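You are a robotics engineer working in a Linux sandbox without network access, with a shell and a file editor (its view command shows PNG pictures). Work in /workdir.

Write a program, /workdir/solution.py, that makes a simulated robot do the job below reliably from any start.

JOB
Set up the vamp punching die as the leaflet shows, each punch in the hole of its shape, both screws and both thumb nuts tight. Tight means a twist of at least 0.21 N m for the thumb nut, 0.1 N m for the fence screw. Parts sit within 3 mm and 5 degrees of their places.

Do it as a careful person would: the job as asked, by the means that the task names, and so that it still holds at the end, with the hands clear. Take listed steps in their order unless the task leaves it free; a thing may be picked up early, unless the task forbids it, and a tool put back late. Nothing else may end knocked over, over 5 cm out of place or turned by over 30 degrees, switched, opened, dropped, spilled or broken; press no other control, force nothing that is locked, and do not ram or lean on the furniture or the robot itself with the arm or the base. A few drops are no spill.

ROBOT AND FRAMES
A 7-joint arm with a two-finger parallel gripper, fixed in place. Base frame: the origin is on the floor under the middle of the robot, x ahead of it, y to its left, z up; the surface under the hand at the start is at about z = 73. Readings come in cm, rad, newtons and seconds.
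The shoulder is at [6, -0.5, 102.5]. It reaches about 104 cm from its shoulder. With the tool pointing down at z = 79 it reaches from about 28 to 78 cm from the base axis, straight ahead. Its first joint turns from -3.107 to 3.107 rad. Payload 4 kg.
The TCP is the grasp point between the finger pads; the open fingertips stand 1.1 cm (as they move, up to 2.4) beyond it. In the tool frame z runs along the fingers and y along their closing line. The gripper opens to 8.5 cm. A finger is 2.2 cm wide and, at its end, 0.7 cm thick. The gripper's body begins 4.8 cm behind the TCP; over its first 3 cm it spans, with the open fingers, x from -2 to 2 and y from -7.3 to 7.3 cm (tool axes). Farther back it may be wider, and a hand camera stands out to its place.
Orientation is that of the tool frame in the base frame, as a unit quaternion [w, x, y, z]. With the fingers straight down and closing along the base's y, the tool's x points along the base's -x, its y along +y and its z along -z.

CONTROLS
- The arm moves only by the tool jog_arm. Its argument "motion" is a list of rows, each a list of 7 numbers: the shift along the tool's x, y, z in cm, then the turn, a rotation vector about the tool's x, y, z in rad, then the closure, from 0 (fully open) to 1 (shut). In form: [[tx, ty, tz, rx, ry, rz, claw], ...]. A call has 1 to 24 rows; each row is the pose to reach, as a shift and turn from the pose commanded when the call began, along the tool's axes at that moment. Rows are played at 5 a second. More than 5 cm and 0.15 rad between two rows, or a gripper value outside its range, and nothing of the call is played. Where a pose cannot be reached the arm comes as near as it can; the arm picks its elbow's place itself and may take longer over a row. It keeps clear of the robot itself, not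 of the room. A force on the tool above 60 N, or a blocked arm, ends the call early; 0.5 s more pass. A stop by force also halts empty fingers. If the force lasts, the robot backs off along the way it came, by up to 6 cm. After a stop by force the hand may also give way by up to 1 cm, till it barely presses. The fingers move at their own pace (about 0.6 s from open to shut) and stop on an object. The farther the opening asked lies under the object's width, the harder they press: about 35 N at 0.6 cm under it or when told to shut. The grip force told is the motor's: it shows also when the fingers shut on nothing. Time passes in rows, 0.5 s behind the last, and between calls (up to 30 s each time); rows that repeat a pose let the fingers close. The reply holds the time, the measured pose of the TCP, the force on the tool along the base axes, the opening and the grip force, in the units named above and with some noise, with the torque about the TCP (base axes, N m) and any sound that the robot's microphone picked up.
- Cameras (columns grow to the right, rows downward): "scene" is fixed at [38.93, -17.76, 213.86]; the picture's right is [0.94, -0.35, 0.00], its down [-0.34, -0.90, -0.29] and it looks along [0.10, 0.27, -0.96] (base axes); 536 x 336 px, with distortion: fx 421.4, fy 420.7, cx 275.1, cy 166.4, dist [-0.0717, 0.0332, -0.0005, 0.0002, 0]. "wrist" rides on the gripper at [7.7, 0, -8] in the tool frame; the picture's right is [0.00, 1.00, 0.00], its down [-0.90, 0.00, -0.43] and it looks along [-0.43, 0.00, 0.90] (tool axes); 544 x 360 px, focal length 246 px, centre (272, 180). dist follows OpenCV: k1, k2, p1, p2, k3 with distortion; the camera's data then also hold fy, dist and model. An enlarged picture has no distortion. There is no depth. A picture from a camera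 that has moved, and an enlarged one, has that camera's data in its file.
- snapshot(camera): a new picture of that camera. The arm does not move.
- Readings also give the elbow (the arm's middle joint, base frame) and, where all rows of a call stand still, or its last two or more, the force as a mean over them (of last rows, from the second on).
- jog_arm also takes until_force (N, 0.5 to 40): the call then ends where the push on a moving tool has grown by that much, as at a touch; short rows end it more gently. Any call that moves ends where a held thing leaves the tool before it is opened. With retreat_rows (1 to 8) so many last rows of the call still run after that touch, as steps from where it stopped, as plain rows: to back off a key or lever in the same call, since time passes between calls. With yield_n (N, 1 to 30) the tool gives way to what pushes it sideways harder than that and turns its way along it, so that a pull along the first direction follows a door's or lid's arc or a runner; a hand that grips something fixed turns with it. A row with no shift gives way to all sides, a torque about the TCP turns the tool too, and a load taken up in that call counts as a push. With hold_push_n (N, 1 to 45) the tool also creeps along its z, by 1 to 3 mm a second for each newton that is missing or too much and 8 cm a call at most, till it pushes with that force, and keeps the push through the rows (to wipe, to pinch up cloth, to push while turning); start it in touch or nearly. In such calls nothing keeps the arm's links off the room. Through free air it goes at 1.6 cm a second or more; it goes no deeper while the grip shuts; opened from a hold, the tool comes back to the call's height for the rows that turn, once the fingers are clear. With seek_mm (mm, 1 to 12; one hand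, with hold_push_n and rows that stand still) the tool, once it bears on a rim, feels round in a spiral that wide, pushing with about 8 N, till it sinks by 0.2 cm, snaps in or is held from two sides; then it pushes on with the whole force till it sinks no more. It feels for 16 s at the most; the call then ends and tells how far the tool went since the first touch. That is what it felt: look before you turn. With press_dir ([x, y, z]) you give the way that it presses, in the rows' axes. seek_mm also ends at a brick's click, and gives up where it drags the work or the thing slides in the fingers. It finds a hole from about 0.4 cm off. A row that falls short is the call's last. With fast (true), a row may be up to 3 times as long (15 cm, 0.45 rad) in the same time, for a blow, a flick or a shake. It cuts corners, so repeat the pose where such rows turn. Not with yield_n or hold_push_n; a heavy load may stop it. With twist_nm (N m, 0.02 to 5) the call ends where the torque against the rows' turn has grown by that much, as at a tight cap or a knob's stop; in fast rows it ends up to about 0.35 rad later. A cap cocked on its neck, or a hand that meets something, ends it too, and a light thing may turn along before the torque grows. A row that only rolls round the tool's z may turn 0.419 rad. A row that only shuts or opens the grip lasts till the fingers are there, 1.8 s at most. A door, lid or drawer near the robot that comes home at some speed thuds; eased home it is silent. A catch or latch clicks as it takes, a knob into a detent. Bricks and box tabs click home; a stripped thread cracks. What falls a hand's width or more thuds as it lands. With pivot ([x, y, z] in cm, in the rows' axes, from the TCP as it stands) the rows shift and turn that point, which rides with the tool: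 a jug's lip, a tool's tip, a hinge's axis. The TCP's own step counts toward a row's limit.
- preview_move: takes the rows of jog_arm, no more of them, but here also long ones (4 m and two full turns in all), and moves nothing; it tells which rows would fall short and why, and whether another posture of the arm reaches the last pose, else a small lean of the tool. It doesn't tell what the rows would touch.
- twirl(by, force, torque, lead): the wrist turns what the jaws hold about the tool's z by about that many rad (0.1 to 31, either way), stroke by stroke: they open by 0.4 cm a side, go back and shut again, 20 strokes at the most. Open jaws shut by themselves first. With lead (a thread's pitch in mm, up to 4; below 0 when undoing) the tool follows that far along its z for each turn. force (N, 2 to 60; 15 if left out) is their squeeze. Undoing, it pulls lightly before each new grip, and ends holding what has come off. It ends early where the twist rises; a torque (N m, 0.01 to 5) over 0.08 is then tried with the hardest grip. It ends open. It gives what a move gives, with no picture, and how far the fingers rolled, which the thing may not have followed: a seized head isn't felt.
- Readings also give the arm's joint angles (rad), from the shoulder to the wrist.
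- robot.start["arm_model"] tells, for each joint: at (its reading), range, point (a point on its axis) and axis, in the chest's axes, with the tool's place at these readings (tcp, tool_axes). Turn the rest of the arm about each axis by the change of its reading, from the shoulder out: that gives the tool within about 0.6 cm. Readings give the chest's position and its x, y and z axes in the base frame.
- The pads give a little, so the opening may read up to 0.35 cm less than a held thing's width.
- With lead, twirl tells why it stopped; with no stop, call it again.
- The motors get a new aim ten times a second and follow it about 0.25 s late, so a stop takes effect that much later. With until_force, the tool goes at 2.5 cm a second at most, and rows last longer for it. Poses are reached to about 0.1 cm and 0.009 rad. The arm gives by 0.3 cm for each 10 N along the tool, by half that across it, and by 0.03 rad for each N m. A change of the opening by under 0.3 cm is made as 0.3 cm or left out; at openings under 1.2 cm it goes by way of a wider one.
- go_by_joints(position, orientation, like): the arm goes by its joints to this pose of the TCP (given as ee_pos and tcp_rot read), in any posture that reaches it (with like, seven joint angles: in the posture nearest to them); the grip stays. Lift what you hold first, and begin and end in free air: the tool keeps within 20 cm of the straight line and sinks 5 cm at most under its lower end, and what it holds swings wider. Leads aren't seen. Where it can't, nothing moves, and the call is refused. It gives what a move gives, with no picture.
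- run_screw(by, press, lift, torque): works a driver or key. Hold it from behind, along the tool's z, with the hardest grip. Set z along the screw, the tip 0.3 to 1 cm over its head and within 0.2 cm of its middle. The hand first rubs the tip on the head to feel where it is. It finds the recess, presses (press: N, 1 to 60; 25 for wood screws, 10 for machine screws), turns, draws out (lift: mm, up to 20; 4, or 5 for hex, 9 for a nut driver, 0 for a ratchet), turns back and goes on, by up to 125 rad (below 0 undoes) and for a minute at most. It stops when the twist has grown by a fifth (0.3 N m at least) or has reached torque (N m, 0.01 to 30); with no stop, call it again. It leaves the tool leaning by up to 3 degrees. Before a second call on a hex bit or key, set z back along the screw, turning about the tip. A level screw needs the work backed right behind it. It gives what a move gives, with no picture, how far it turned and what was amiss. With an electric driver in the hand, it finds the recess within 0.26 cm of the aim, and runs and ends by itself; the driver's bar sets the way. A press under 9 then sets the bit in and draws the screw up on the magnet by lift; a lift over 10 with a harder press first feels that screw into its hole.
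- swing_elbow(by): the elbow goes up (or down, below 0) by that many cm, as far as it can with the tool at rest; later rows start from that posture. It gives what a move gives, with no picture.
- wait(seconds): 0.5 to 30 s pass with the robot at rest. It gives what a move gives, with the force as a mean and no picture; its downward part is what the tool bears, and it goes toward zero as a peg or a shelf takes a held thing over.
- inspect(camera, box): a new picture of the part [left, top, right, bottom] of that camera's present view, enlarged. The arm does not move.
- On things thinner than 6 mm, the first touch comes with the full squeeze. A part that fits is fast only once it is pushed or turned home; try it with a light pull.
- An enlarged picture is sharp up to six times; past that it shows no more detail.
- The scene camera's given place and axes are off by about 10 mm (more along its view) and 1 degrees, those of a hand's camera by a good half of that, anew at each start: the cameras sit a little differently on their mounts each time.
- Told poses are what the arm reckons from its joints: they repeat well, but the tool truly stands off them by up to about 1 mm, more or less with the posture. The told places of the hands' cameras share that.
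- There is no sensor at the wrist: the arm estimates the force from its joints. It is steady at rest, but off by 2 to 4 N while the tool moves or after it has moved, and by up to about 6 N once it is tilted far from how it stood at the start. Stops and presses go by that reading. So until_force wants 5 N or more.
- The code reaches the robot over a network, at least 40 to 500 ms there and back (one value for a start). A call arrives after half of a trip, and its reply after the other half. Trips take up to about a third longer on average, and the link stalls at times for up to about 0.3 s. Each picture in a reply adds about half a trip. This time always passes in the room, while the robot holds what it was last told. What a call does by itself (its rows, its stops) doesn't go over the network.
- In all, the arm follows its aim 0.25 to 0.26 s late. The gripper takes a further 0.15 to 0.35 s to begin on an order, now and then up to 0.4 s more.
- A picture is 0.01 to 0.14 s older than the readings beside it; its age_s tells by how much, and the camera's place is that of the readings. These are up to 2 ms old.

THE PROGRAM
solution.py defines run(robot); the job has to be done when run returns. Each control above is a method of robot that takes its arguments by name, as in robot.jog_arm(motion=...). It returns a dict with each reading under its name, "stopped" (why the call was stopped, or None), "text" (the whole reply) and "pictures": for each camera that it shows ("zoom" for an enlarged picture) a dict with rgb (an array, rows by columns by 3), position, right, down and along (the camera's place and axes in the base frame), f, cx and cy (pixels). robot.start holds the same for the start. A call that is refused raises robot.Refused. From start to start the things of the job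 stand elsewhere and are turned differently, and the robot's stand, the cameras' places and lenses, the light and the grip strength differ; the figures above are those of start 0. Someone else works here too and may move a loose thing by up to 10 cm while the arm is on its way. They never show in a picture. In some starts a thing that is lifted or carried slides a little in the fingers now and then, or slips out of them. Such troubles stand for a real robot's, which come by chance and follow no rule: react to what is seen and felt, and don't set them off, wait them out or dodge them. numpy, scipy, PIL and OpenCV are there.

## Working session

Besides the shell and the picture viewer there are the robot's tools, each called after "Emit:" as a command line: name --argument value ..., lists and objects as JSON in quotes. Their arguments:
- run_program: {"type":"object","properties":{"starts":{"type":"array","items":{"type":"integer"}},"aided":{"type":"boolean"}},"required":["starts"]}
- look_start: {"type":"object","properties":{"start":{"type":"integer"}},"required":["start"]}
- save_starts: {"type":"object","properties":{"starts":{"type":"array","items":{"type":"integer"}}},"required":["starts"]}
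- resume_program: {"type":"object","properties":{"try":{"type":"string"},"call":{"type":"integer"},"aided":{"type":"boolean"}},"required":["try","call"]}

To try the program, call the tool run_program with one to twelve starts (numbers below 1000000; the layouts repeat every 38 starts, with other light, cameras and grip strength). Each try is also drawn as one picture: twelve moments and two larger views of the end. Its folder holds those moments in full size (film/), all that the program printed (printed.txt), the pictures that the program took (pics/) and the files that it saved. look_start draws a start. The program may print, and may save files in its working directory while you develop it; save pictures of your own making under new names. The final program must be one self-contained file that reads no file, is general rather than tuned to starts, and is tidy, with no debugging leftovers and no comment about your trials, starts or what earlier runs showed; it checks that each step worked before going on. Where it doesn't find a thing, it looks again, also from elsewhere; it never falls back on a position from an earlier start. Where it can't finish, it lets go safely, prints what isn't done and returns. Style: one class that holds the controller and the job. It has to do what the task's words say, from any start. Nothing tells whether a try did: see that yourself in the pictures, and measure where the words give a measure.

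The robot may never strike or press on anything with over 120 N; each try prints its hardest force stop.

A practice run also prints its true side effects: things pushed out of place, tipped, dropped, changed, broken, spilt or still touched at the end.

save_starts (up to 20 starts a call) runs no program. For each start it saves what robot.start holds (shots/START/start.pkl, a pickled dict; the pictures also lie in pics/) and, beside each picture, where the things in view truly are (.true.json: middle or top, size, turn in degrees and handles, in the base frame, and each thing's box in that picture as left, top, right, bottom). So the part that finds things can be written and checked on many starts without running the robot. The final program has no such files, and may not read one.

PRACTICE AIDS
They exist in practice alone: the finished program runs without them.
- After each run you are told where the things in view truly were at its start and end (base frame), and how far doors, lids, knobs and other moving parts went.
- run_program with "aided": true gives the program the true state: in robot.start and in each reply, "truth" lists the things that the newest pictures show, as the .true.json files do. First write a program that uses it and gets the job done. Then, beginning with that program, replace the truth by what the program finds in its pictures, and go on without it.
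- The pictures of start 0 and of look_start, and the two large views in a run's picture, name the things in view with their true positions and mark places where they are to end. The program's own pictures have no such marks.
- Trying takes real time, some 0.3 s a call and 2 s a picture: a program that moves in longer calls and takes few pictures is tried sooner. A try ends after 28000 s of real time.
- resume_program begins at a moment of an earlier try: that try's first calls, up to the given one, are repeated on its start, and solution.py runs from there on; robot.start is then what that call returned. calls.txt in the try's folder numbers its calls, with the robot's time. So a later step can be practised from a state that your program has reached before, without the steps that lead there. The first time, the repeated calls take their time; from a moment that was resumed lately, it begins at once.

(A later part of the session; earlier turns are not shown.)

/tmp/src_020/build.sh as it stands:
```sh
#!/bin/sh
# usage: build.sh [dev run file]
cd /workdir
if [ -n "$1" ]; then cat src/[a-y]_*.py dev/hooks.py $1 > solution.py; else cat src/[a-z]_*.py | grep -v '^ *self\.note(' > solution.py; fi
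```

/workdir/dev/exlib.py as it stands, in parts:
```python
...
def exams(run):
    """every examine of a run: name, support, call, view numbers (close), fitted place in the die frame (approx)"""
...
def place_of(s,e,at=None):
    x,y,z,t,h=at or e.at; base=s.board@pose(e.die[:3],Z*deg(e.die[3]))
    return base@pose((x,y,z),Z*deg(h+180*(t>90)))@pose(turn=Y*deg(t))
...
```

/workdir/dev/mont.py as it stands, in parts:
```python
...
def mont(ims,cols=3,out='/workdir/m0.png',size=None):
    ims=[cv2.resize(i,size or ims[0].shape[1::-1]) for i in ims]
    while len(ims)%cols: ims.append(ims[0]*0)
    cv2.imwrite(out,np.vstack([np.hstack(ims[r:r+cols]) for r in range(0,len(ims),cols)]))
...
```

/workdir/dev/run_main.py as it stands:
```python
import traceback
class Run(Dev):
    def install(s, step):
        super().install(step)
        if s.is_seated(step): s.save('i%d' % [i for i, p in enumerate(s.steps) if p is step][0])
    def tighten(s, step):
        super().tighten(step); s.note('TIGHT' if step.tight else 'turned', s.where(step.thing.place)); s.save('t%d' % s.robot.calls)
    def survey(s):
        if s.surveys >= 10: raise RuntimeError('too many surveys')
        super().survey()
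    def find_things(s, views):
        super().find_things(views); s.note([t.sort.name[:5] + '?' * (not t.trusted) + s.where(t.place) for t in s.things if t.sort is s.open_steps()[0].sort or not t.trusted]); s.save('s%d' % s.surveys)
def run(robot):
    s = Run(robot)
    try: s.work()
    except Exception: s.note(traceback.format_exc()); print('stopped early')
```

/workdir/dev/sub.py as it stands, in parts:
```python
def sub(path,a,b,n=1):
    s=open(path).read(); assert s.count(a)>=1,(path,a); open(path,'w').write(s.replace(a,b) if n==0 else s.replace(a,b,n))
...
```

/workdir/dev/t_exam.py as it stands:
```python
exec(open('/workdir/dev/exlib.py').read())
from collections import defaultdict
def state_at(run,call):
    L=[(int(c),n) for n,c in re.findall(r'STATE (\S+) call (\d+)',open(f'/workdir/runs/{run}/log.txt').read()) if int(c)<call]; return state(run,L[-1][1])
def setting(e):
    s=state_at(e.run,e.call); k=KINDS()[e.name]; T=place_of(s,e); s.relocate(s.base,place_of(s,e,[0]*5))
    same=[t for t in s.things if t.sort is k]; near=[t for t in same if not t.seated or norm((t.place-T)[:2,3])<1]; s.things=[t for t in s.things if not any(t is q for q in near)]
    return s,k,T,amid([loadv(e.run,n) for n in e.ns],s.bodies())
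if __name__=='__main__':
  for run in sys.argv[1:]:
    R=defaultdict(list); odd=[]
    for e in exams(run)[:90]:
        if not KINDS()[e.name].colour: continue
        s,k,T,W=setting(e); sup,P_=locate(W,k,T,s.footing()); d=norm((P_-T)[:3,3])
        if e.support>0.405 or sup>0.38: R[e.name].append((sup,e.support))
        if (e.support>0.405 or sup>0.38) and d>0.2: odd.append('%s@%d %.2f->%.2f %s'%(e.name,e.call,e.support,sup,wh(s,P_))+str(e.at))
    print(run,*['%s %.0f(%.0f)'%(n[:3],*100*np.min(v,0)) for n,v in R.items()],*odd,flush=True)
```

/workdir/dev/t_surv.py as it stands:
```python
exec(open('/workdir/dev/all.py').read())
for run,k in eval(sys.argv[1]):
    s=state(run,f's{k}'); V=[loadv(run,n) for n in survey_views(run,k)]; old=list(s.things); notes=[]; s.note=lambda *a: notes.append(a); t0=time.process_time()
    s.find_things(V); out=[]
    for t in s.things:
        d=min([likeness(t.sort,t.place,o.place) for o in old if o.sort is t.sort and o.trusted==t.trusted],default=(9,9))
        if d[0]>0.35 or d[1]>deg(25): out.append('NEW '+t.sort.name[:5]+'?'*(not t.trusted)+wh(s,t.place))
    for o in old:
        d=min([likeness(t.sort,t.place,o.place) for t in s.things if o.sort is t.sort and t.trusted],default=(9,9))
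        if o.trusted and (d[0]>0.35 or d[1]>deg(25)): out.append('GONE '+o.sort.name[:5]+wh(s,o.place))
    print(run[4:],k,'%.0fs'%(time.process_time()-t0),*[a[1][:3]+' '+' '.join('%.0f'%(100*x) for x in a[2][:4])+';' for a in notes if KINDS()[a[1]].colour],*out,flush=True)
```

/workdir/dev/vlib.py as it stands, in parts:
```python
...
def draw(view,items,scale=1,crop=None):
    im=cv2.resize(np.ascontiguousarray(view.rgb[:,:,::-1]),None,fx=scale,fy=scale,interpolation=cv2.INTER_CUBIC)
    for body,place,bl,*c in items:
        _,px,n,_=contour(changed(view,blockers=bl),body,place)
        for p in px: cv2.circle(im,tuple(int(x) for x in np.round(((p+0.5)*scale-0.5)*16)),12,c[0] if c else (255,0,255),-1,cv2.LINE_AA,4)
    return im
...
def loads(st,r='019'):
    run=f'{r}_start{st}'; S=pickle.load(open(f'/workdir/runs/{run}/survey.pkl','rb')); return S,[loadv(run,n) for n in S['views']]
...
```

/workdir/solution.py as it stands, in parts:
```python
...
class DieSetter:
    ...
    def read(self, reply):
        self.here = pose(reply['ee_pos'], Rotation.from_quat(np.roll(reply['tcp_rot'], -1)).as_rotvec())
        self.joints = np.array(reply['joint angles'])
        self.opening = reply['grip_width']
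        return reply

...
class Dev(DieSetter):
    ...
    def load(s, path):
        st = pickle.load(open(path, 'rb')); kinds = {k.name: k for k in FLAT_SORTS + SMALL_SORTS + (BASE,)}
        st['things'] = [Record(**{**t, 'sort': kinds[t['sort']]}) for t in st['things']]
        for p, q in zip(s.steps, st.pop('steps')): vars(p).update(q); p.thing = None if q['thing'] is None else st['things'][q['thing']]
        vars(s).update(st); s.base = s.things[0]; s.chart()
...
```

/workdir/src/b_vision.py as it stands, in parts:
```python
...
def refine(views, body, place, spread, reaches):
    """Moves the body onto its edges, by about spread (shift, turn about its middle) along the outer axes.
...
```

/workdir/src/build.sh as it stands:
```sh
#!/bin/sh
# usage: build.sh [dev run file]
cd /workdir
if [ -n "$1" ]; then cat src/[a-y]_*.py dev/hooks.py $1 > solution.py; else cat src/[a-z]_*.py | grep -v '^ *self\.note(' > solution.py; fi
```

```bash
cd /workdir && export OPENBLAS_NUM_THREADS=1; sed -n 76,92p src/d_arm.py; sed -n 30,75p dev/mock.py | cut -c1-220; timeout 500 python3 dev/mock.py 0, 2>&1 | grep -A12 Traceback | grep File | cut -c1-200
```

```text
    rounded, square = oblong(3.75, 2.2, middle, rounding=0.48), oblong(3.75, 2.2, middle)
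    outline = np.r_[rounded[:4], square[1:3], rounded[12:]]
    return shape(*[(outline, *sorted(side * (opening / 2 + np.array(layer))))
                   for side in (-1, 1) for layer in ((0, 0.15), (0.15, 0.66))], spacing=0.13)


def fingers(opening):
    """What the hand hides from its own camera, in the tool's frame."""
    tip = tip_reach(opening)
    return shape(*[(finger, tip - 6, tip + 0.03) for finger in
                   (oblong(2.26, 1.5, 0, side * (opening / 2 + 0.72)) for side in (-1, 1))],
                 *[(oblong(3, 5, 0, side * (opening / 2 + 2.8)), -9, tip - 3.3) for side in (-1, 1)], spacing=9)


def between(start, end, share):
    return nudged(start, share * (end[:3, 3] - start[:3, 3]), share * turn_of(end @ inv(start)))

    def swing_elbow(s,by): return s.reply()
class Blind(DieSetter):
    verbose=False
    def note(s,*a):
        if s.verbose and a[0]=='plan' or a[0] in('SETBACK','drag','neighbour'): print('  ',*a)
    def where(s,p,b=0): return np.round((inv(s.board)@p)[:3,3],1)
    def find_die(s):
        s.board=s.S['frame']; s.told_mount=s.S['told_mount']; s.correction=s.S['correction']; s.set_board(s.board); s.robot.width=0.; s.feel_level()
    def find_leaflet(s):
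        super().find_leaflet(); s.backdrop=STAND,s.board@pose((3,19.5,-.9))@pose(turn=X*deg(60)); s.chart()
    def photo(s,points,margin): return Record(eye=np.eye(4),blockers=[],opening=s.opening)
    def find_things(s,views):
        assert s.surveys==1,'second survey'
        s.things=[s.base]+[Record(sort=KINDS[n],place=p,seated=False,trusted=True) for n,p in pickle.load(open(f'runs/019_start{s.st}/things.pkl','rb')) if n!='base']
        for t in s.things[1:]:
            t.place=settled([],t.sort,t.place,s.footing(t))
            if 'flip' in sys.argv and t.sort.colour and t.place[2,2]>.99 and t.sort is not SPRING: t.place=t.place@pose(Z*t.sort.body.top,X*np.pi)
        s.outdated=False
        s.chart()
    def drag(s,thing): s.robot.width=0.; s.drags=getattr(s,'drags',0)+1; assert s.drags<4,'drags'; return super().drag(thing)
    def grasp(s,thing,grip): s.robot.width=grip.width; super().grasp(thing,grip)
refine=lambda views,body,place,*a:(0.7,place)
best_pose=lambda views,body,places,*a:places[len(places)//2]
find_in_hand=lambda views,sort,expected,*a:expected
track=locate=lambda views,sort,place,*a:(0.7,place)
find_small=lambda *a:[]
slide=lambda views,body,places,shifts,blur:np.zeros(np.shape(shifts)[:2])
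if __name__=='__main__':
  for st in eval(sys.argv[1]):
    r=Mock(st); s=Blind(r); s.st=st; s.S=loads(st)[0]; r.me=s; s.verbose='v' in sys.argv; t0=time.process_time()
    try: s.work()
    except (Setback,AssertionError) as e: print('FAILED',e)
    print(st,'calls',r.calls,'time %.0f cpu %.0f'%(r.t,time.process_time()-t0),flush=True)
  File "/workdir/dev/mock.py", line 59, in <module>
  File "/workdir/dev/vlib.py", line 53, in loads
  File "/workdir/dev/vlib.py", line 105, in loadv
  File "/workdir/dev/vlib.py", line 102, in gain_of
```

```bash
cd /workdir && export OPENBLAS_NUM_THREADS=1; python3 - <<'EOF'
exec(open('/workdir/dev/sub.py').read())
M='/workdir/dev/mock.py'
sub(M,"s.S=loads(st)[0]","s.S=pickle.load(open(f'/workdir/runs/019_start{st}/survey.pkl','rb'))")
sub(M,"Record(eye=np.eye(4),blockers=[],opening=s.opening)","Record(eye=np.eye(4),blockers=[],opening=s.opening,rgb=np.ones((4,4,3)))")
sub(M,"find_small=lambda *a:[]","find_small=lambda *a:[]\nopen_pixels=lambda v:np.zeros((4,4))")
EOF
timeout 550 python3 dev/mock.py 0, 2>&1 | tail -8 | cut -c1-200; src/build.sh dev/run_main.py; rm -rf /tmp/src_026; cp -r src /tmp/src_026; python3 -c "import ast;ast.parse(open('solution.py').read())"; df -h /workdir | tail -1
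```

```text
   twirl {'by': 20, 'force': 15, 'lead': 1.0, 'torque': 0.17} [ 4.5 -3.7  5.4]
   twirl {'by': 20, 'force': 15, 'lead': 0.2511097666302457, 'torque': 0.17} [ 4.5 -3.7  5.2]
   twirl {'by': 20, 'force': 15, 'lead': 1.25, 'torque': 0.32} [-8.4  1.5 10.4]
   twirl {'by': 20, 'force': 15, 'lead': 1.25, 'torque': 0.32} [ 8.4  1.5 10.4]
   twirl {'by': 20, 'force': 15, 'lead': 1.25, 'torque': 0.32} [-8.4  1.5 10.2]
   twirl {'by': 20, 'force': 15, 'lead': 1.25, 'torque': 0.32} [ 8.4  1.5 10.2]
The die is set up; both screws and both thumb nuts are tight.
0 calls 373 time 944 cpu 83
/dev/vda        252G  9.3G   72G  12% /
```

Emit:
run_program --starts '[1,12,15,20,21,22,23,24,25,26,27,28]'

```text
start 1: the program ran to its end; ended at 2043 s after 782 calls; force stops 0; side effects: none; picture: runs/026_start1/film.png
truly, at the start (base frame, cm): nylon pad middle [46.7, 50.2, 74.4], turned -45.0 degrees; brass fence middle [54.0, 12.0, 74.4], turned 46.0 degrees; guide plate middle [38.2, 46.0, 74.4], turned -45.0 degrees; strike plate middle [31.8, 39.6, 75.1], turned -45.0 degrees; round punch middle [77.0, 10.7, 75.7], turned -45.0 degrees; round punch middle [74.0, 29.3, 75.7], turned -93.0 degrees; diamond punch middle [68.2, -5.6, 75.7], turned -67.0 degrees; diamond punch middle [81.3, 20.0, 75.7], turned 5.0 degrees; slot punch middle [40.5, 23.3, 74.5], turned -47.0 degrees; slot punch middle [67.7, -1.3, 74.5], turned 167.0 degrees; large punch middle [72.2, 7.7, 75.7], turned 147.0 degrees; rubber spring middle [70.1, 22.0, 75.1], turned -174.0 degrees; bronze bush middle [54.4, 2.3, 74.6], turned 26.0 degrees; rubber spring middle [66.1, 36.7, 75.1], turned 121.0 degrees; bronze bush middle [88.7, 9.5, 74.6], turned 36.0 degrees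; thumb nut middle [58.8, 10.9, 74.7], turned -45.0 degrees
truly, at the end (base frame, cm): brass fence middle [53.6, 26.0, 76.0], turned -44.0 degrees; guide plate middle [57.3, 29.7, 78.4], turned -45.0 degrees; strike plate middle [57.3, 29.7, 81.5], turned 135.0 degrees; thumb nut middle [63.2, 23.7, 81.9], turned -48.0 degrees; fence screw middle [56.8, 22.8, 75.8], turned 68.0 degrees; thumb nut middle [51.3, 35.6, 81.9], turned -44.0 degrees; fence screw middle [50.4, 29.2, 75.8], turned -71.0 degrees; die base middle [56.2, 28.6, 78.2], turned -45.0 degrees; die job board middle [53.4, 25.8, 74.0], turned -45.0 degrees; cross screwdriver middle [26.5, 32.9, 75.4], turned -45.0 degrees; die leaflet middle [83.3, 40.2, 86.3], turned -46.0 degrees
The die is set up; both screws and both thumb nuts are tight.

start 12: the program ran to its end; ended at 965 s after 460 calls; force stops 0; side effects: none; picture: runs/026_start12/film.png
truly, at the start (base frame, cm): nylon pad middle [43.1, 60.8, 74.4], turned -45.0 degrees; brass fence middle [45.6, 32.2, 74.4], turned -45.0 degrees; guide plate middle [34.7, 56.6, 74.4], turned -45.0 degrees; strike plate middle [28.3, 50.2, 75.1], turned -45.0 degrees; round punch middle [67.2, 19.9, 75.7], turned -153.0 degrees; round punch middle [64.6, 25.2, 75.7], turned 7.0 degrees; diamond punch middle [72.2, 16.3, 75.7], turned 88.0 degrees; diamond punch middle [65.8, 13.6, 75.7], turned 177.0 degrees; slot punch middle [57.6, 17.9, 74.5], turned -61.0 degrees; slot punch middle [71.2, 4.3, 74.5], turned 30.0 degrees; large punch middle [63.4, 17.9, 75.7], turned 97.0 degrees; rubber spring middle [68.3, 39.4, 75.1], turned 143.0 degrees; bronze bush middle [79.1, 28.8, 74.6], turned -120.0 degrees; rubber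 spring middle [37.9, 38.3, 75.1], turned 149.0 degrees; bronze bush middle [80.5, 10.3, 74.6], turned -59.0 degrees; thumb nut middle [52.0, 22.4, 74.7], turned 170.0 degrees
truly, at the end (base frame, cm): nylon pad middle [43.1, 60.8, 74.4], turned -45.0 degrees; brass fence middle [50.2, 36.6, 76.0], turned -45.0 degrees; guide plate middle [34.7, 56.6, 74.4], turned -45.0 degrees; strike plate middle [28.3, 50.2, 75.1], turned -45.0 degrees; round punch middle [67.2, 19.9, 75.7], turned -153.0 degrees; round punch middle [65.3, 22.6, 74.5], turned 14.0 degrees; diamond punch middle [72.2, 16.3, 75.7], turned 88.0 degrees; diamond punch middle [65.8, 13.6, 75.7], turned 177.0 degrees; slot punch middle [57.6, 17.9, 74.5], turned -61.0 degrees; slot punch middle [71.2, 4.3, 74.5], turned 30.0 degrees; large punch middle [63.4, 17.9, 75.7], turned 97.0 degrees; bronze bush middle [84.0, 23.2, 74.8], turned 110.0 degrees; rubber spring middle [37.9, 38.3, 75.1], turned 149.0 degrees; bronze bush middle [80.5, 10.3, 74.6], turned -59.0 degrees; fence screw middle [71.8, 38.3, 74.3], turned 22.0 degrees; die base middle [52.7, 39.2, 78.2], turned -45.0 degrees
Stopped, as the screw does not get into its place. Not done: fitting a screw, fitting a screw, fitting a pad, fitting a spring, fitting a spring, fitting a guide plate, fitting a diamond punch, fitting a diamond punch, fitting a slot punch, fitting a slot punch, fitting a large punch, fitting a round punch, fitting a round punch, fitting a bush, fitting a bush, fitting a strike plate, fitting a thumb nut, fitting a thumb nut

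start 15: the program ran to its end; ended at 651 s after 361 calls; force stops 0; side effects: none; picture: runs/026_start15/film.png
truly, at the start (base frame, cm): nylon pad middle [58.5, 2.5, 74.4], turned -90.0 degrees; brass fence middle [40.0, -19.5, 74.4], turned -90.0 degrees; guide plate middle [49.5, 5.5, 74.4], turned -90.0 degrees; strike plate middle [39.2, 7.2, 75.1], turned -101.0 degrees; round punch middle [32.8, -47.2, 75.7], turned 26.0 degrees; round punch middle [36.2, -17.3, 75.7], turned -64.0 degrees; diamond punch middle [48.8, -49.0, 75.7], turned 151.0 degrees; diamond punch middle [59.1, -41.1, 75.7], turned 11.0 degrees; slot punch middle [61.9, -11.3, 74.5], turned 69.0 degrees; slot punch middle [43.1, -48.1, 74.5], turned -5.0 degrees; large punch middle [33.5, -40.5, 75.7], turned 44.0 degrees; rubber spring middle [62.0, -15.0, 75.1], turned -7.0 degrees; bronze bush middle [28.9, -47.3, 74.6], turned 14.0 degrees; rubber spring middle [58.3, -24.0, 75.1], turned -142.0 degrees; bronze bush middle [59.0, -56.1, 74.6], turned 44.0 degrees; thumb nut middle [39.2, -35.0, 74.7], turned -139.0 degrees
truly, at the end (base frame, cm): nylon pad middle [58.5, 2.5, 74.4], turned -90.0 degrees; brass fence middle [46.3, -19.4, 76.0], turned 90.0 degrees; guide plate middle [49.5, 5.5, 74.4], turned -90.0 degrees; strike plate middle [39.2, 7.2, 75.1], turned -101.0 degrees; round punch middle [32.8, -47.2, 75.7], turned 26.0 degrees; round punch middle [36.2, -17.3, 75.7], turned -64.0 degrees; diamond punch middle [48.8, -49.0, 75.7], turned 151.0 degrees; diamond punch middle [59.1, -41.1, 75.7], turned 11.0 degrees; slot punch middle [61.9, -11.3, 74.5], turned 69.0 degrees; slot punch middle [43.1, -48.1, 74.5], turned -5.0 degrees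; large punch middle [33.5, -40.5, 75.7], turned 44.0 degrees; rubber spring middle [62.0, -15.0, 75.1], turned -7.0 degrees; bronze bush middle [28.9, -47.3, 74.6], turned 14.0 degrees; rubber spring middle [58.3, -24.0, 75.1], turned -142.0 degrees; bronze bush middle [59.0, -56.1, 74.6], turned 44.0 degrees; thumb nut middle [39.2, -35.0, 74.7], turned -139.0 degrees
Stopped, as the fence does not get into its place. Not done: fitting a fence, fitting a screw, tightening a screw, fitting a pad, fitting a spring, fitting a spring, fitting a guide plate, fitting a diamond punch, fitting a diamond punch, fitting a slot punch, fitting a slot punch, fitting a large punch, fitting a round punch, fitting a round punch, fitting a bush, fitting a bush, fitting a strike plate, fitting a thumb nut, fitting a thumb nut

start 20: the program ran to its end; ended at 2096 s after 757 calls; force stops 0; side effects: none; picture: runs/026_start20/film.png
truly, at the start (base frame, cm): nylon pad middle [46.7, 50.2, 74.4], turned -45.0 degrees; brass fence middle [49.1, 21.6, 74.4], turned -45.0 degrees; guide plate middle [38.2, 46.0, 74.4], turned -45.0 degrees; strike plate middle [31.8, 39.6, 75.1], turned -45.0 degrees; round punch middle [57.2, -2.6, 75.7], turned -25.0 degrees; round punch middle [65.8, 31.6, 75.7], turned -102.0 degrees; diamond punch middle [86.9, 14.1, 75.7], turned 62.0 degrees; diamond punch middle [71.1, 11.7, 75.7], turned -35.0 degrees; slot punch middle [62.1, 34.2, 74.5], turned -161.0 degrees; slot punch middle [73.5, -1.8, 74.5], turned 101.0 degrees; large punch middle [89.1, 18.5, 74.8], turned -9.0 degrees; rubber spring middle [70.6, 29.9, 75.1], turned -125.0 degrees; bronze bush middle [58.3, 1.5, 74.6], turned -105.0 degrees; rubber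 spring middle [67.0, 19.1, 75.1], turned -67.0 degrees; bronze bush middle [67.5, -8.6, 74.6], turned -75.0 degrees; thumb nut middle [56.1, 12.0, 74.7], turned -30.0 degrees
truly, at the end (base frame, cm): brass fence middle [53.6, 26.0, 76.0], turned -44.0 degrees; guide plate middle [57.3, 29.7, 78.4], turned -45.0 degrees; strike plate middle [57.3, 29.6, 81.5], turned 135.0 degrees; thumb nut middle [51.3, 35.6, 81.9], turned -10.0 degrees; fence screw middle [50.4, 29.2, 75.8], turned 25.0 degrees; thumb nut middle [63.2, 23.7, 81.9], turned 46.0 degrees; fence screw middle [56.8, 22.8, 75.8], turned 132.0 degrees; die base middle [56.2, 28.6, 78.2], turned -45.0 degrees; die job board middle [53.4, 25.8, 74.0], turned -45.0 degrees; cross screwdriver middle [26.5, 32.9, 75.4], turned -45.0 degrees; die leaflet middle [73.1, 50.7, 86.3], turned -45.0 degrees
The die is set up; both screws and both thumb nuts are tight.

start 21: the program ran to its end; ended at 2203 s after 857 calls; force stops 0; side effects: none; picture: runs/026_start21/film.png
truly, at the start (base frame, cm): nylon pad middle [58.5, 7.5, 74.4], turned -90.0 degrees; brass fence middle [63.0, 1.6, 74.4], turned 90.0 degrees; guide plate middle [49.5, 10.5, 74.4], turned -90.0 degrees; strike plate middle [40.5, 10.5, 75.1], turned -90.0 degrees; round punch middle [29.2, -34.1, 75.7], turned -146.0 degrees; round punch middle [50.7, -28.5, 75.7], turned 53.0 degrees; diamond punch middle [38.9, -51.7, 75.7], turned -74.0 degrees; diamond punch middle [66.5, -52.9, 74.8], turned 67.0 degrees; slot punch middle [34.6, -25.4, 74.5], turned -115.0 degrees; slot punch middle [60.0, -46.1, 74.5], turned -7.0 degrees; large punch middle [25.9, -19.1, 74.8], turned 100.0 degrees; rubber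 spring middle [61.9, -20.7, 75.1], turned -26.0 degrees; bronze bush middle [36.6, -38.8, 74.6], turned 67.0 degrees; rubber spring middle [36.1, -11.8, 75.1], turned 158.0 degrees; bronze bush middle [42.4, -54.9, 74.6], turned -146.0 degrees; thumb nut middle [59.4, -12.4, 74.7], turned 55.0 degrees
truly, at the end (base frame, cm): nylon pad middle [51.4, -14.5, 76.0], turned 90.0 degrees; brass fence middle [46.3, -14.6, 76.0], turned -89.0 degrees; guide plate middle [51.5, -14.5, 78.4], turned -90.0 degrees; strike plate middle [51.5, -14.5, 81.5], turned 90.0 degrees; thumb nut middle [51.5, -6.1, 81.9], turned 55.0 degrees; fence screw middle [46.3, -19.0, 75.8], turned -42.0 degrees; thumb nut middle [51.5, -22.9, 81.9], turned 123.0 degrees; fence screw middle [46.3, -10.0, 75.8], turned -71.0 degrees; die base middle [50.0, -14.5, 78.2], turned -90.0 degrees; die job board middle [46.0, -14.5, 74.0], turned -90.0 degrees; cross screwdriver middle [32.0, 9.5, 75.4], turned -90.0 degrees; die leaflet middle [80.0, -19.6, 86.3], turned -96.0 degrees
The die is set up; both screws and both thumb nuts are tight.

start 22: the program ran to its end; ended at 2435 s after 895 calls; force stops 0; side effects: none; picture: runs/026_start22/film.png
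truly, at the start (base frame, cm): nylon pad middle [43.1, 46.7, 74.4], turned -45.0 degrees; brass fence middle [48.9, 16.8, 74.4], turned 126.0 degrees; guide plate middle [34.6, 42.4, 74.4], turned -45.0 degrees; strike plate middle [28.3, 36.1, 75.1], turned -45.0 degrees; round punch middle [65.5, 7.4, 75.7], turned -150.0 degrees; round punch middle [57.3, 35.7, 75.7], turned 175.0 degrees; diamond punch middle [81.8, -4.3, 75.7], turned -55.0 degrees; diamond punch middle [88.5, 8.1, 75.7], turned -98.0 degrees; slot punch middle [64.9, 23.6, 74.5], turned 102.0 degrees; slot punch middle [63.6, -7.5, 74.5], turned 15.0 degrees; large punch middle [60.2, -4.0, 75.7], turned -100.0 degrees; rubber spring middle [61.3, 28.9, 75.1], turned -52.0 degrees; bronze bush middle [59.1, -9.6, 74.6], turned 128.0 degrees; rubber spring middle [49.0, 8.1, 75.1], turned 4.0 degrees; bronze bush middle [69.4, 1.1, 74.6], turned 180.0 degrees; thumb nut middle [61.9, 12.8, 74.7], turned 113.0 degrees
truly, at the end (base frame, cm): nylon pad middle [53.8, 26.1, 76.0], turned 135.0 degrees; brass fence middle [50.1, 22.5, 76.0], turned 136.0 degrees; guide plate middle [53.8, 26.2, 78.4], turned -45.0 degrees; strike plate middle [53.8, 26.1, 81.5], turned 135.0 degrees; thumb nut middle [47.8, 32.1, 81.9], turned 167.0 degrees; fence screw middle [46.9, 25.7, 75.8], turned -57.0 degrees; thumb nut middle [59.7, 20.2, 81.9], turned -2.0 degrees; fence screw middle [53.2, 19.3, 75.8], turned -111.0 degrees; die base middle [52.7, 25.1, 78.2], turned -45.0 degrees; die job board middle [49.9, 22.3, 74.0], turned -45.0 degrees; cross screwdriver middle [23.0, 29.3, 75.4], turned -45.0 degrees; die leaflet middle [72.6, 48.8, 86.3], turned -51.0 degrees
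The die is set up; both screws and both thumb nuts are tight.

start 23: the program ran to its end; ended at 2311 s after 793 calls; force stops 0; side effects: none; picture: runs/026_start23/film.png
truly, at the start (base frame, cm): nylon pad middle [58.5, 7.5, 74.4], turned -90.0 degrees; brass fence middle [33.0, -20.0, 74.4], turned -17.0 degrees; guide plate middle [49.5, 10.5, 74.4], turned -90.0 degrees; strike plate middle [40.5, 10.5, 75.1], turned -90.0 degrees; round punch middle [28.5, -32.3, 75.7], turned -42.0 degrees; round punch middle [61.4, -20.3, 75.7], turned 60.0 degrees; diamond punch middle [37.8, -54.5, 75.7], turned -65.0 degrees; diamond punch middle [62.2, -46.7, 75.7], turned -130.0 degrees; slot punch middle [63.2, -14.3, 74.5], turned -7.0 degrees; slot punch middle [40.7, -49.3, 74.5], turned 18.0 degrees; large punch middle [49.7, -38.1, 75.7], turned 157.0 degrees; rubber spring middle [39.1, -26.3, 75.1], turned 170.0 degrees; bronze bush middle [28.1, -43.2, 74.6], turned -179.0 degrees; rubber spring middle [44.5, -35.5, 75.1], turned -90.0 degrees; bronze bush middle [34.6, -50.4, 74.6], turned -33.0 degrees; thumb nut middle [61.8, -28.8, 74.7], turned 20.0 degrees
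truly, at the end (base frame, cm): nylon pad middle [51.5, -14.6, 76.0], turned 90.0 degrees; brass fence middle [46.3, -14.5, 76.0], turned -89.0 degrees; guide plate middle [51.5, -14.5, 78.4], turned -90.0 degrees; strike plate middle [51.5, -14.5, 81.5], turned 90.0 degrees; rubber spring middle [51.5, -22.9, 76.7], turned -128.0 degrees; thumb nut middle [51.5, -6.1, 81.9], turned 12.0 degrees; fence screw middle [46.3, -10.0, 75.8], turned -162.0 degrees; thumb nut middle [51.5, -22.9, 81.9], turned 154.0 degrees; fence screw middle [46.3, -19.0, 75.8], turned -16.0 degrees; die base middle [50.0, -14.5, 78.2], turned -90.0 degrees; die job board middle [46.0, -14.5, 74.0], turned -90.0 degrees; cross screwdriver middle [32.0, 9.5, 75.4], turned -90.0 degrees; die leaflet middle [80.6, -11.9, 86.3], turned -87.0 degrees
The die is set up; both screws and both thumb nuts are tight.

start 24: the program ran to its end; ended at 1913 s after 712 calls; force stops 0; side effects: none; picture: runs/026_start24/film.png
truly, at the start (base frame, cm): nylon pad middle [43.1, 46.7, 74.4], turned -45.0 degrees; brass fence middle [38.2, 18.9, 74.4], turned 50.0 degrees; guide plate middle [34.7, 42.4, 74.4], turned -45.0 degrees; strike plate middle [28.3, 36.1, 75.1], turned -45.0 degrees; round punch middle [70.1, 4.9, 75.7], turned -21.0 degrees; round punch middle [65.1, 26.6, 75.7], turned -90.0 degrees; diamond punch middle [66.9, -2.4, 75.7], turned -147.0 degrees; diamond punch middle [68.5, 1.6, 75.7], turned 53.0 degrees; slot punch middle [62.8, 9.9, 74.5], turned -136.0 degrees; slot punch middle [72.7, -12.7, 74.5], turned -92.0 degrees; large punch middle [67.2, 9.5, 75.7], turned 141.0 degrees; rubber spring middle [54.7, 38.2, 75.1], turned 71.0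 degrees; bronze bush middle [76.4, 17.7, 74.6], turned -38.0 degrees; rubber spring middle [63.6, 17.0, 75.1], turned -115.0 degrees; bronze bush middle [77.6, -2.2, 74.6], turned 132.0 degrees; thumb nut middle [51.2, 12.3, 74.7], turned -132.0 degrees
truly, at the end (base frame, cm): brass fence middle [50.1, 22.5, 76.0], turned -45.0 degrees; guide plate middle [53.8, 26.1, 78.4], turned -45.0 degrees; strike plate middle [53.8, 26.1, 81.5], turned 135.0 degrees; thumb nut middle [47.8, 32.1, 81.9], turned -132.0 degrees; fence screw middle [46.9, 25.6, 75.8], turned -88.0 degrees; thumb nut middle [59.7, 20.2, 81.9], turned 16.0 degrees; fence screw middle [53.3, 19.3, 75.8], turned 13.0 degrees; die base middle [52.7, 25.1, 78.2], turned -45.0 degrees; die job board middle [49.9, 22.3, 74.0], turned -45.0 degrees; die leaflet middle [76.6, 41.2, 86.3], turned -42.0 degrees; cross screwdriver middle [23.0, 29.3, 75.4], turned -45.0 degrees
The die is set up; both screws and both thumb nuts are tight.

start 25: the program ran to its end; ended at 2153 s after 798 calls; force stops 0; side effects: none; picture: runs/026_start25/film.png
truly, at the start (base frame, cm): nylon pad middle [39.6, 57.3, 74.4], turned -45.0 degrees; brass fence middle [34.9, 32.2, 74.4], turned -42.0 degrees; guide plate middle [31.1, 53.0, 74.4], turned -45.0 degrees; strike plate middle [24.8, 46.7, 75.1], turned -45.0 degrees; round punch middle [52.2, 8.0, 75.7], turned -6.0 degrees; round punch middle [61.0, 39.0, 75.7], turned -151.0 degrees; diamond punch middle [78.1, 15.8, 75.7], turned 124.0 degrees; diamond punch middle [80.8, 22.8, 75.7], turned -78.0 degrees; slot punch middle [64.4, 34.2, 74.5], turned 179.0 degrees; slot punch middle [63.1, 5.3, 74.5], turned -6.0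 degrees; large punch middle [83.7, 20.1, 75.7], turned -12.0 degrees; rubber spring middle [42.2, 30.8, 75.1], turned 54.0 degrees; bronze bush middle [76.2, 25.5, 74.6], turned -106.0 degrees; rubber spring middle [42.9, 22.5, 75.1], turned -134.0 degrees; bronze bush middle [76.7, 8.5, 74.6], turned 105.0 degrees; thumb nut middle [49.3, 16.2, 74.7], turned 168.0 degrees
truly, at the end (base frame, cm): brass fence middle [46.5, 33.1, 76.0], turned 135.0 degrees; guide plate middle [50.2, 36.8, 78.4], turned -45.0 degrees; strike plate middle [50.2, 36.8, 81.5], turned 135.0 degrees; thumb nut middle [44.3, 42.7, 81.9], turned 177.0 degrees; fence screw middle [49.7, 29.9, 75.8], turned 64.0 degrees; thumb nut middle [56.2, 30.8, 81.9], turned -78.0 degrees; fence screw middle [43.4, 36.3, 75.8], turned 30.0 degrees; die base middle [49.2, 35.7, 78.2], turned -45.0 degrees; die job board middle [46.3, 32.9, 74.0], turned -45.0 degrees; die leaflet middle [71.8, 55.9, 86.3], turned -38.0 degrees; cross screwdriver middle [19.5, 40.0, 75.4], turned -45.0 degrees
The die is set up; both screws and both thumb nuts are tight.

start 26: the program ran to its end; ended at 2036 s after 726 calls; force stops 0; side effects: none; picture: runs/026_start26/film.png
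truly, at the start (base frame, cm): nylon pad middle [58.5, -2.5, 74.4], turned -90.0 degrees; brass fence middle [37.1, -15.4, 74.4], turned -21.0 degrees; guide plate middle [49.5, 0.5, 74.4], turned -90.0 degrees; strike plate middle [40.5, 0.5, 75.1], turned -90.0 degrees; diamond punch middle [62.3, -47.4, 75.7], turned 122.0 degrees; slot punch middle [56.9, -17.2, 74.5], turned 86.0 degrees; slot punch middle [60.4, -54.1, 74.5], turned -1.0 degrees; rubber spring middle [59.1, -22.5, 75.1], turned -86.0 degrees; rubber spring middle [36.4, -37.0, 75.1], turned -145.0 degrees; thumb nut middle [62.0, -38.8, 74.7], turned -154.0 degrees; fence screw middle [41.5, -27.6, 74.3], turned 133.0 degrees; thumb nut middle [29.8, -41.2, 74.7], turned -62.0 degrees; cross screwdriver middle [32.0, -0.5, 75.4], turned -90.0 degrees; die base middle [50.0, -24.5, 78.2], turned -90.0 degrees; die job board middle [46.0, -24.5, 74.0], turned -90.0 degrees; die leaflet middle [80.1, -22.6, 86.3], turned -86.0 degrees
truly, at the end (base frame, cm): brass fence middle [46.3, -24.5, 76.0], turned -89.0 degrees; guide plate middle [51.4, -24.6, 78.4], turned -90.0 degrees; strike plate middle [51.4, -24.6, 81.5], turned 90.0 degrees; thumb nut middle [51.4, -16.1, 81.9], turned 163.0 degrees; fence screw middle [46.2, -20.0, 75.8], turned -116.0 degrees; thumb nut middle [51.4, -32.9, 81.9], turned -66.0 degrees; fence screw middle [46.2, -29.0, 75.8], turned -43.0 degrees; die base middle [49.9, -24.5, 78.2], turned -90.0 degrees; die job board middle [46.0, -24.5, 74.0], turned -90.0 degrees; cross screwdriver middle [32.0, -0.5, 75.4], turned -90.0 degrees; die leaflet middle [80.1, -22.6, 86.3], turned -86.0 degrees
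The die is set up; both screws and both thumb nuts are tight.

start 27: the program ran to its end; ended at 2807 s after 914 calls; force stops 0; side effects: none; picture: runs/026_start27/film.png
truly, at the start (base frame, cm): nylon pad middle [40.6, 64.1, 74.4], turned -70.0 degrees; brass fence middle [45.6, 32.2, 74.4], turned -45.0 degrees; guide plate middle [34.6, 56.6, 74.4], turned -45.0 degrees; strike plate middle [26.5, 51.8, 75.1], turned -30.0 degrees; round punch middle [64.2, 17.8, 75.7], turned -74.0 degrees; round punch middle [66.8, 24.3, 75.7], turned 116.0 degrees; diamond punch middle [79.3, 8.8, 75.7], turned -85.0 degrees; diamond punch middle [49.1, 11.6, 75.7], turned 95.0 degrees; slot punch middle [62.6, 28.1, 74.5], turned -8.0 degrees; slot punch middle [65.4, 1.6, 74.5], turned -159.0 degrees; large punch middle [81.0, 28.8, 75.7], turned -40.0 degrees; rubber spring middle [59.0, 45.1, 75.1], turned 133.0 degrees; bronze bush middle [58.9, 6.2, 74.6], turned 100.0 degrees; rubber spring middle [36.5, 33.5, 75.1], turned -100.0 degrees; bronze bush middle [85.1, 17.2, 74.6], turned 108.0 degrees; thumb nut middle [60.7, 19.7, 74.7], turned 51.0 degrees
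truly, at the end (base frame, cm): brass fence middle [50.1, 36.7, 76.0], turned -45.0 degrees; guide plate middle [53.7, 40.3, 78.4], turned -45.0 degrees; strike plate middle [53.7, 40.3, 81.5], turned 135.0 degrees; thumb nut middle [59.6, 34.4, 81.9], turned 38.0 degrees; fence screw middle [53.2, 33.5, 75.8], turned 88.0 degrees; thumb nut middle [47.8, 46.3, 81.9], turned -68.0 degrees; fence screw middle [46.8, 39.9, 75.8], turned 145.0 degrees; die base middle [52.6, 39.3, 78.2], turned -45.0 degrees; die job board middle [49.9, 36.4, 74.0], turned -45.0 degrees; cross screwdriver middle [23.0, 43.5, 75.4], turned -45.0 degrees; die leaflet middle [74.7, 58.4, 86.3], turned -43.0 degrees
The die is set up; both screws and both thumb nuts are tight.

start 28: the program ran to its end; ended at 2470 s after 876 calls; force stops 0; side effects: none; picture: runs/026_start28/film.png
truly, at the start (base frame, cm): nylon pad middle [41.4, 57.4, 74.4], turned 126.0 degrees; brass fence middle [35.0, 25.8, 74.4], turned -102.0 degrees; guide plate middle [34.7, 49.5, 74.4], turned -45.0 degrees; strike plate middle [28.3, 43.1, 75.1], turned -45.0 degrees; round punch middle [82.2, 19.6, 75.7], turned 29.0 degrees; round punch middle [69.8, 30.2, 75.7], turned 135.0 degrees; diamond punch middle [69.8, 2.7, 75.7], turned 158.0 degrees; diamond punch middle [68.8, 14.1, 75.7], turned 14.0 degrees; slot punch middle [64.4, 37.0, 74.5], turned -95.0 degrees; slot punch middle [65.7, -3.9, 74.5], turned -27.0 degrees; large punch middle [75.2, 24.0, 75.7], turned -133.0 degrees; rubber spring middle [55.8, 12.2, 75.1], turned -20.0 degrees; bronze bush middle [65.4, 8.0, 74.6], turned 28.0 degrees; rubber spring middle [46.2, 23.0, 75.1], turned -91.0 degrees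; bronze bush middle [85.9, 7.5, 74.6], turned -88.0 degrees; thumb nut middle [51.6, 17.5, 74.7], turned 146.0 degrees
truly, at the end (base frame, cm): nylon pad middle [53.7, 33.2, 76.0], turned -45.0 degrees; brass fence middle [50.1, 29.4, 76.0], turned 137.0 degrees; guide plate middle [53.7, 33.1, 78.4], turned -45.0 degrees; strike plate middle [53.7, 33.2, 81.5], turned 135.0 degrees; thumb nut middle [47.7, 39.1, 81.9], turned 151.0 degrees; fence screw middle [53.2, 26.3, 75.8], turned -34.0 degrees; thumb nut middle [59.7, 27.2, 81.9], turned 31.0 degrees; fence screw middle [46.8, 32.6, 75.8], turned 78.0 degrees; die base middle [52.6, 32.1, 78.2], turned -45.0 degrees; die job board middle [49.9, 29.3, 74.0], turned -45.0 degrees; cross screwdriver middle [23.0, 36.4, 75.4], turned -45.0 degrees; die leaflet middle [73.2, 53.2, 86.3], turned -47.0 degrees
The die is set up; both screws and both thumb nuts are tight.
```

```bash
cd /workdir; cat dev/lg.sh; grep -vE "\] (die|found|STATE|calib|leaflet)" runs/026_start15/log.txt | sed -E 's/^( +v[0-9]+)*( +v[0-9]+)\[/\2[/; s/ r[0-9]+ c[0-9]+\]/]/' | cut -c1-150 | head -75
```

```text
#!/bin/sh
# usage: lg.sh run_start from to  -> log lines with call numbers in range
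sed -E 's/ +(v[0-9]+)/ \1/g; s/; the commanded pose is now the measured one//' runs/$1/log.txt | awk -v a=$2 -v b=$3 '{ if (match($0,/\[[0-9]+ t/)) {n=substr($0,RSTART+1,RLENGTH-3)+0}; if (n>=a && n<=b) print }' | sed -E 's/( v[0-9]+){8,}( v[0-9]+)/ ..\2/; s/ r[0-9]+ c[0-9]+//' | cut -c1-${4:-220}
[20 t39] level 73.84173943517337 -0.06135676963167214
[58 t85] ['fence[-0.03 -9.99 0.19 t0 h-0.1]']
   v28[62 t121] examine fence 0.51 [0.09 -9.99 0.30 t1 h-0.0] was [-0.03 -9.99 0.19 t0 h-0.1]
[62 t121] plan fence [1.512] 1.7999999999999998 0.35 seat
   v29[64 t126] last look 0.59 [0.06  0.059 0.   ] tool [-0.19 -10.03 2.89 t165 h-0.0] [-0.461  0.639  0.312  1.881 -0.492  0.89  -0.475]
[67 t132] gripped -0.03 1.79 1.8 [ 0.033 -0.    -0.036]
   v30[70 t135] in hand [0. 0. 0.] [ 0. -0.  0.] 1.79
[71 t138] put -0.01 [-0.31 -3.70 4.46 t165 h-0.0] [-0.407  0.773  0.288  1.721 -0.531  0.904 -0.56 ]
[79 t147] examine fence 0.59 [-0.08 -3.67 1.80 t2 h-179.4] was [0.00 -3.70 1.60 t0 h180.0]
[79 t147] SEATED fence [-0.08 -3.67 1.60 t0 h-179.4]
   v36[83 t154] examine screw 0.54 [2.00 -13.98 0.43 t80 h107.8] was [1.92 -14.01 0.28 t80 h106.9]
[83 t154] plan screw [1.205] 1.1 0.35 [35.52 -15.95 0.29 t82 h26.2]
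   v37[85 t164] last look 0.62 [-0.094  0.019  0.   ] tool [1.84 -12.11 2.81 t172 h106.1] [-0.799  0.593 -0.168  1.948 -0.038  0.696  0.963]
[88 t170] gripped -0.05 1.09 1.1 [-0.046  0.    -0.053]
   v38[92 t179] in hand [0. 0. 0.] [ 0. -0.  0.] 1.09
[93 t181] put -0.06 [36.38 -17.69 2.76 t179 h-63.8] [-0.84   1.07   0.639  1.175 -0.623  1.086 -1.18 ]
   v40[102 t196] examine screw 0.5 [6.46 -16.28 0.37 t80 h-132.7] was [6.43 -16.22 0.33 t84 h-133.4]
[102 t196] plan screw [3.451] 0.56 0.35 [37.85 -7.34 0.29 t82 h6.9]
   v41[104 t207] last look 0.49 [-0.041 -0.031 -0.   ] tool [6.37 -16.36 2.63 t178 h44.2] [-0.759  0.552 -0.009  2.021  0.009  0.606 -0.058]
[107 t213] gripped 0.0 0.44 0.56 [0.014 0.    0.001]
   v42[111 t220] in hand [0. 0. 0.] [ 0. -0.  0.] 0.44
[112 t223] put -0.02 [37.87 -7.51 2.66 t179 h96.9] [-1.073  1.185 -0.218  0.766  0.22   1.211  1.031]
   v44[118 t233] examine screw 0.58 [35.52 -15.88 0.37 t79 h115.9] was [35.52 -15.95 0.29 t82 h116.2]
[118 t233] plan screw [1.408] 1.1 0.35 seat
   v45[121 t242] last look 0.66 [-0.004 -0.022 -0.   ] tool [36.84 -18.83 2.41 t123 h113.8] [-1.806  1.408 -0.813  0.853 -0.129  1.354  1.923]
[124 t247] gripped 0.07 1.04 1.1 [-0.034 -0.     0.07 ]
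   v46[129 t258] in hand [0. 0. 0.] [ 0. -0.  0.] 1.04
[130 t263] put 0.62 [-3.47 -2.61 5.59 t158 h45.0] [-0.272  0.887  0.332  1.438 -0.368  1.271 -0.066]
[131 t267] sought [-0.254 -0.01  -0.253]
[139 t277] fence 0.51 [0.01 -3.72 1.60 t0 h-178.7] False
[139 t277] examine screw 0.67 [-4.27 -3.68 1.56 t5 h90.2] was [-4.49 -3.82 1.43 t0 h-134.2]
[139 t277] SEATED screw [-4.41 -3.69 1.55 t0 h90.2]
[145 t283] examine fence 0.6 [-0.02 -3.74 1.78 t2 h-178.8] was [0.01 -3.72 1.60 t0 h-178.7]
   v55[147 t288] last look 0.63 [-0.043 -0.066 -0.   ] tool [-0.02 -3.70 4.26 t180 h1.2] [-0.099  0.648  0.525  1.824 -0.438  0.791 -0.698]
[150 t294] gripped 0.05 1.79 1.8 [-0.055  0.     0.046]
[151 t295] slid None [ 0.012 -0.04  -0.131] [ 0.    -0.    -0.019]
[159 t305] examine fence 0.58 [0.01 -3.63 1.89 t2 h-179.7] was [-0.01 -3.66 1.65 t0 h-179.9]
   v60[161 t309] last look 0.59 [-0.064 -0.064 -0.   ] tool [0.01 -3.59 4.25 t180 h0.2] [-0.171  0.628  0.41   1.822 -0.342  0.759 -0.813]
[164 t315] gripped 0.02 1.79 1.8 [0.008 0.    0.016]
[165 t316] slid None [-0.082 -0.037 -0.276] [ 0.    -0.    -0.002]
[173 t326] examine fence 0.55 [-0.01 -3.60 1.90 t3 h-179.5] was [-0.07 -3.64 1.62 t0 h-179.9]
   v65[175 t330] last look 0.61 [-0.066 -0.085 -0.   ] tool [-0.00 -3.56 4.26 t180 h0.4] [-0.255  0.614  0.288  1.82  -0.248  0.74  -0.888]
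[178 t336] gripped 0.03 1.79 1.8 [0.046 0.    0.029]
[179 t338] slid None [-0.13  -0.049 -0.271] [ 0.    -0.    -0.006]
[187 t348] examine fence 0.56 [-0.05 -3.59 1.89 t2 h-179.5] was [-0.13 -3.63 1.63 t0 h-179.9]
   v70[189 t352] last look 0.62 [-0.043 -0.071 -0.   ] tool [-0.05 -3.55 4.25 t180 h0.5] [-0.337  0.607  0.162  1.815 -0.138  0.728 -0.993]
[192 t358] gripped -0.04 1.79 1.8 [-0.007  0.    -0.039]
[193 t360] slid None [-0.012 -0.079 -0.327] [ 0.    -0.    -0.006]
[201 t370] examine fence 0.52 [-0.07 -3.57 1.93 t2 h-179.6] was [-0.06 -3.66 1.56 t0 h-179.9]
   v75[203 t374] last look 0.54 [-0.032 -0.039 -0.   ] tool [-0.08 -3.53 4.29 t180 h0.3] [-0.414  0.607  0.049  1.81  -0.038  0.728 -1.084]
[206 t380] gripped -0.03 1.79 1.8 [ 0.    -0.    -0.029]
[207 t382] slid None [ 0.045 -0.124 -0.356] [ 0.    -0.    -0.003]
[216 t393] examine fence 0.54 [-0.11 -3.59 1.82 t2 h-179.8] was [-0.04 -3.67 1.57 t0 h-179.9]
   v80[218 t397] last look 0.57 [-0.044 -0.05  -0.   ] tool [-0.11 -3.55 4.30 t180 h0.2] [-0.281  0.613  0.246  1.815 -0.211  0.74  -0.922]
[221 t403] gripped 0.01 1.79 1.8 [0.016 0.    0.007]
[222 t404] slid None [ 0.042 -0.097 -0.211] [ 0.    -0.    -0.002]
[230 t414] examine fence 0.53 [-0.07 -3.56 1.97 t2 h-179.4] was [-0.07 -3.66 1.61 t0 h-179.9]
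[230 t414] plan fence [0.969] 1.7999999999999998 0.35 seat
   v85[232 t418] last look 0.47 [-0.1   -0.022 -0.   ] tool [-0.07 -3.51 4.81 t180 h0.4] [-0.367  0.599  0.12   1.803 -0.105  0.749 -1.023]
[235 t424] gripped -0.01 1.79 1.8 [ 0.029  0.    -0.011]
   v86[238 t428] in hand [0.119 0.    0.338] [0.   0.14 0.  ] 1.79
[240 t433] put 0.34 [0.26 -3.70 4.53 t172 h-0.0] [-0.534  0.719  0.005  1.763 -0.183  0.74  -0.894]
[248 t443] examine fence 0.54 [-0.10 -3.59 1.82 t2 h-179.9] was [0.00 -3.70 1.60 t0 h180.0]
   v91[250 t447] last look 0.57 [-0.056 -0.076 -0.   ] tool [-0.10 -3.55 4.30 t180 h0.1] [-0.461  0.607 -0.021  1.808  0.023  0.726 -1.141]
[253 t453] gripped 0.03 1.79 1.8 [-0.04   0.     0.029]
[254 t454] slid None [ 0.063 -0.087 -0.186] [ 0.    -0.     0.001]
[263 t466] examine fence 0.57 [-0.11 -3.59 1.83 t3 h-180.0] was [-0.04 -3.64 1.63 t0 h-179.9]
[263 t466] plan fence [0.969] 1.7999999999999998 0.35 seat
   v96[265 t470] last look 0.53 [-0.058 -0.072 -0.   ] tool [-0.10 -3.53 4.62 t180 h0.1] [-0.379  0.599  0.105  1.812 -0.093  0.733 -1.038]
[268 t476] gripped 0.03 1.79 1.8 [ 0.019 -0.     0.035]
   v97[271 t479] in hand [0.173 0.    0.18 ] [0.    0.192 0.   ] 1.79
[273 t484] put 0.3 [0.35 -3.70 4.41 t169 h-0.0] [-0.585  0.74  -0.024  1.735 -0.204  0.78  -0.853]
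[281 t494] examine fence 0.55 [-0.10 -3.64 1.84 t2 h-179.8] was [-0.00 -3.70 1.60 t0 h180.0]
[281 t494] plan fence [0.969] 1.7999999999999998 0.35 seat
   v102[283 t498] last look 0.53 [-0.078 -0.044 -0.   ] tool [-0.06 -3.58 4.62 t180 h0.1] [-0.452  0.602 -0.007  1.803  0.01   0.742 -1.131]
```

```bash
cd /workdir && export OPENBLAS_NUM_THREADS=1; grep -hE "calib|level" runs/023_start15/log.txt runs/026_start15/log.txt | cut -c1-220; grep -h "examine fence" runs/023_start15/log.txt | cut -c1-150; for r in runs/026_*; do echo -n "${r:14}: "; grep -h "examine fence" $r/log.txt | head -3 | sed -E 's/.*fence (\S+) \[\S+ \S+ (\S+) (\S+) .* was.*/\1 z\2 \3;/' | tr '\n' ' '; done; python3 - <<'EOF'
__name__='x'
exec(open('/workdir/dev/t_exam.py').read())
ims=[]
for e in [e for e in exams('026_start15') if e.call in (62,230)]:
    s,k,T,W=setting(e); T=place_of(s,e,[*e.at[:2],1.6*(e.at[2]>1),0,e.at[4]]); sup,T=refine(W,k.body,T,(.2,.2,0,0,0,.05),(.2,.12,.08,.08)); print(sup,wh(s,T))
    ims+=[draw(v,[(k.body,inv(v.eye)@T,v.blockers)],1.45) for v in W]
mont(ims,2,'/workdir/m0.png',None)
EOF
```

```text
   v0   v1   v2   v3   v4   v5   v6   v7[17 t32 r50 c6] calib 0.5610646315030838 0.4540891375494727 [ 0.235  0.122 -1.136] [-0.002  0.013 -0.005] [ 50.061 -19.357  73.836] [ 0.    0.   -1.57]
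[20 t42 r66 c7] level 73.8355481753134 -0.05516550974378731
   v0   v1   v2   v3   v4   v5   v6   v7[17 t30 r25 c4] calib 0.5608535503663434 0.45164063228015366 [ 0.241  0.123 -1.137] [-0.001  0.013 -0.005] [ 50.059 -19.354  73.842] [ 0.    0.   -1.57]
[20 t39 r33 c4] level 73.84173943517337 -0.06135676963167214
   v27   v28[62 t124 r516 c68] examine fence 0.49 [0.09 -10.00 0.30 t1 h180.0] was [-0.03 -9.99 0.19 t0 h179.9]
[79 t151 r568 c72] examine fence 0.59 [-0.00 -3.69 1.86 t3 h-179.6] was [-0.00 -3.70 1.60 t0 h180.0]
1: 0.73 z0.10 t0; 0.63 z1.62 t0; 12: 0.77 z0.00 t0; 0.7 z1.60 t1; 0.73 z-0.00 t0; 15: 0.51 z0.30 t1; 0.59 z1.80 t2; 0.6 z1.78 t2; 20: 0.55 z0.14 t1; 0.63 z1.74 t0; 21: 0.75 z0.10 t0; 0.75 z0.11 t0; 0.76 z0.08 t0; 22: 0.66 z0.07 t4; 0.72 z1.65 t0; 23: 0.7 z0.02 t0; 0.71 z1.67 t1; 0.75 z1.66 t1; 24: 0.67 z-0.08 t0; 0.72 z1.62 t1; 25: 0.51 z0.15 t0; 0.64 z1.75 t3; 26: 0.72 z-0.01 t0; 0.75 z1.60 t0; 27: 0.73 z0.11 t0; 0.67 z1.75 t10; 0.65 z1.69 t0; 28: 0.65 z0.09 t1; 0.42 z1.80 t2; 0.64 z1.64 t2; 0.2703433173741813 [0.06 -9.98 0.00 t0 h0.7]
0.3563359984389421 [0.01 -3.65 1.60 t0 h-179.5]
```

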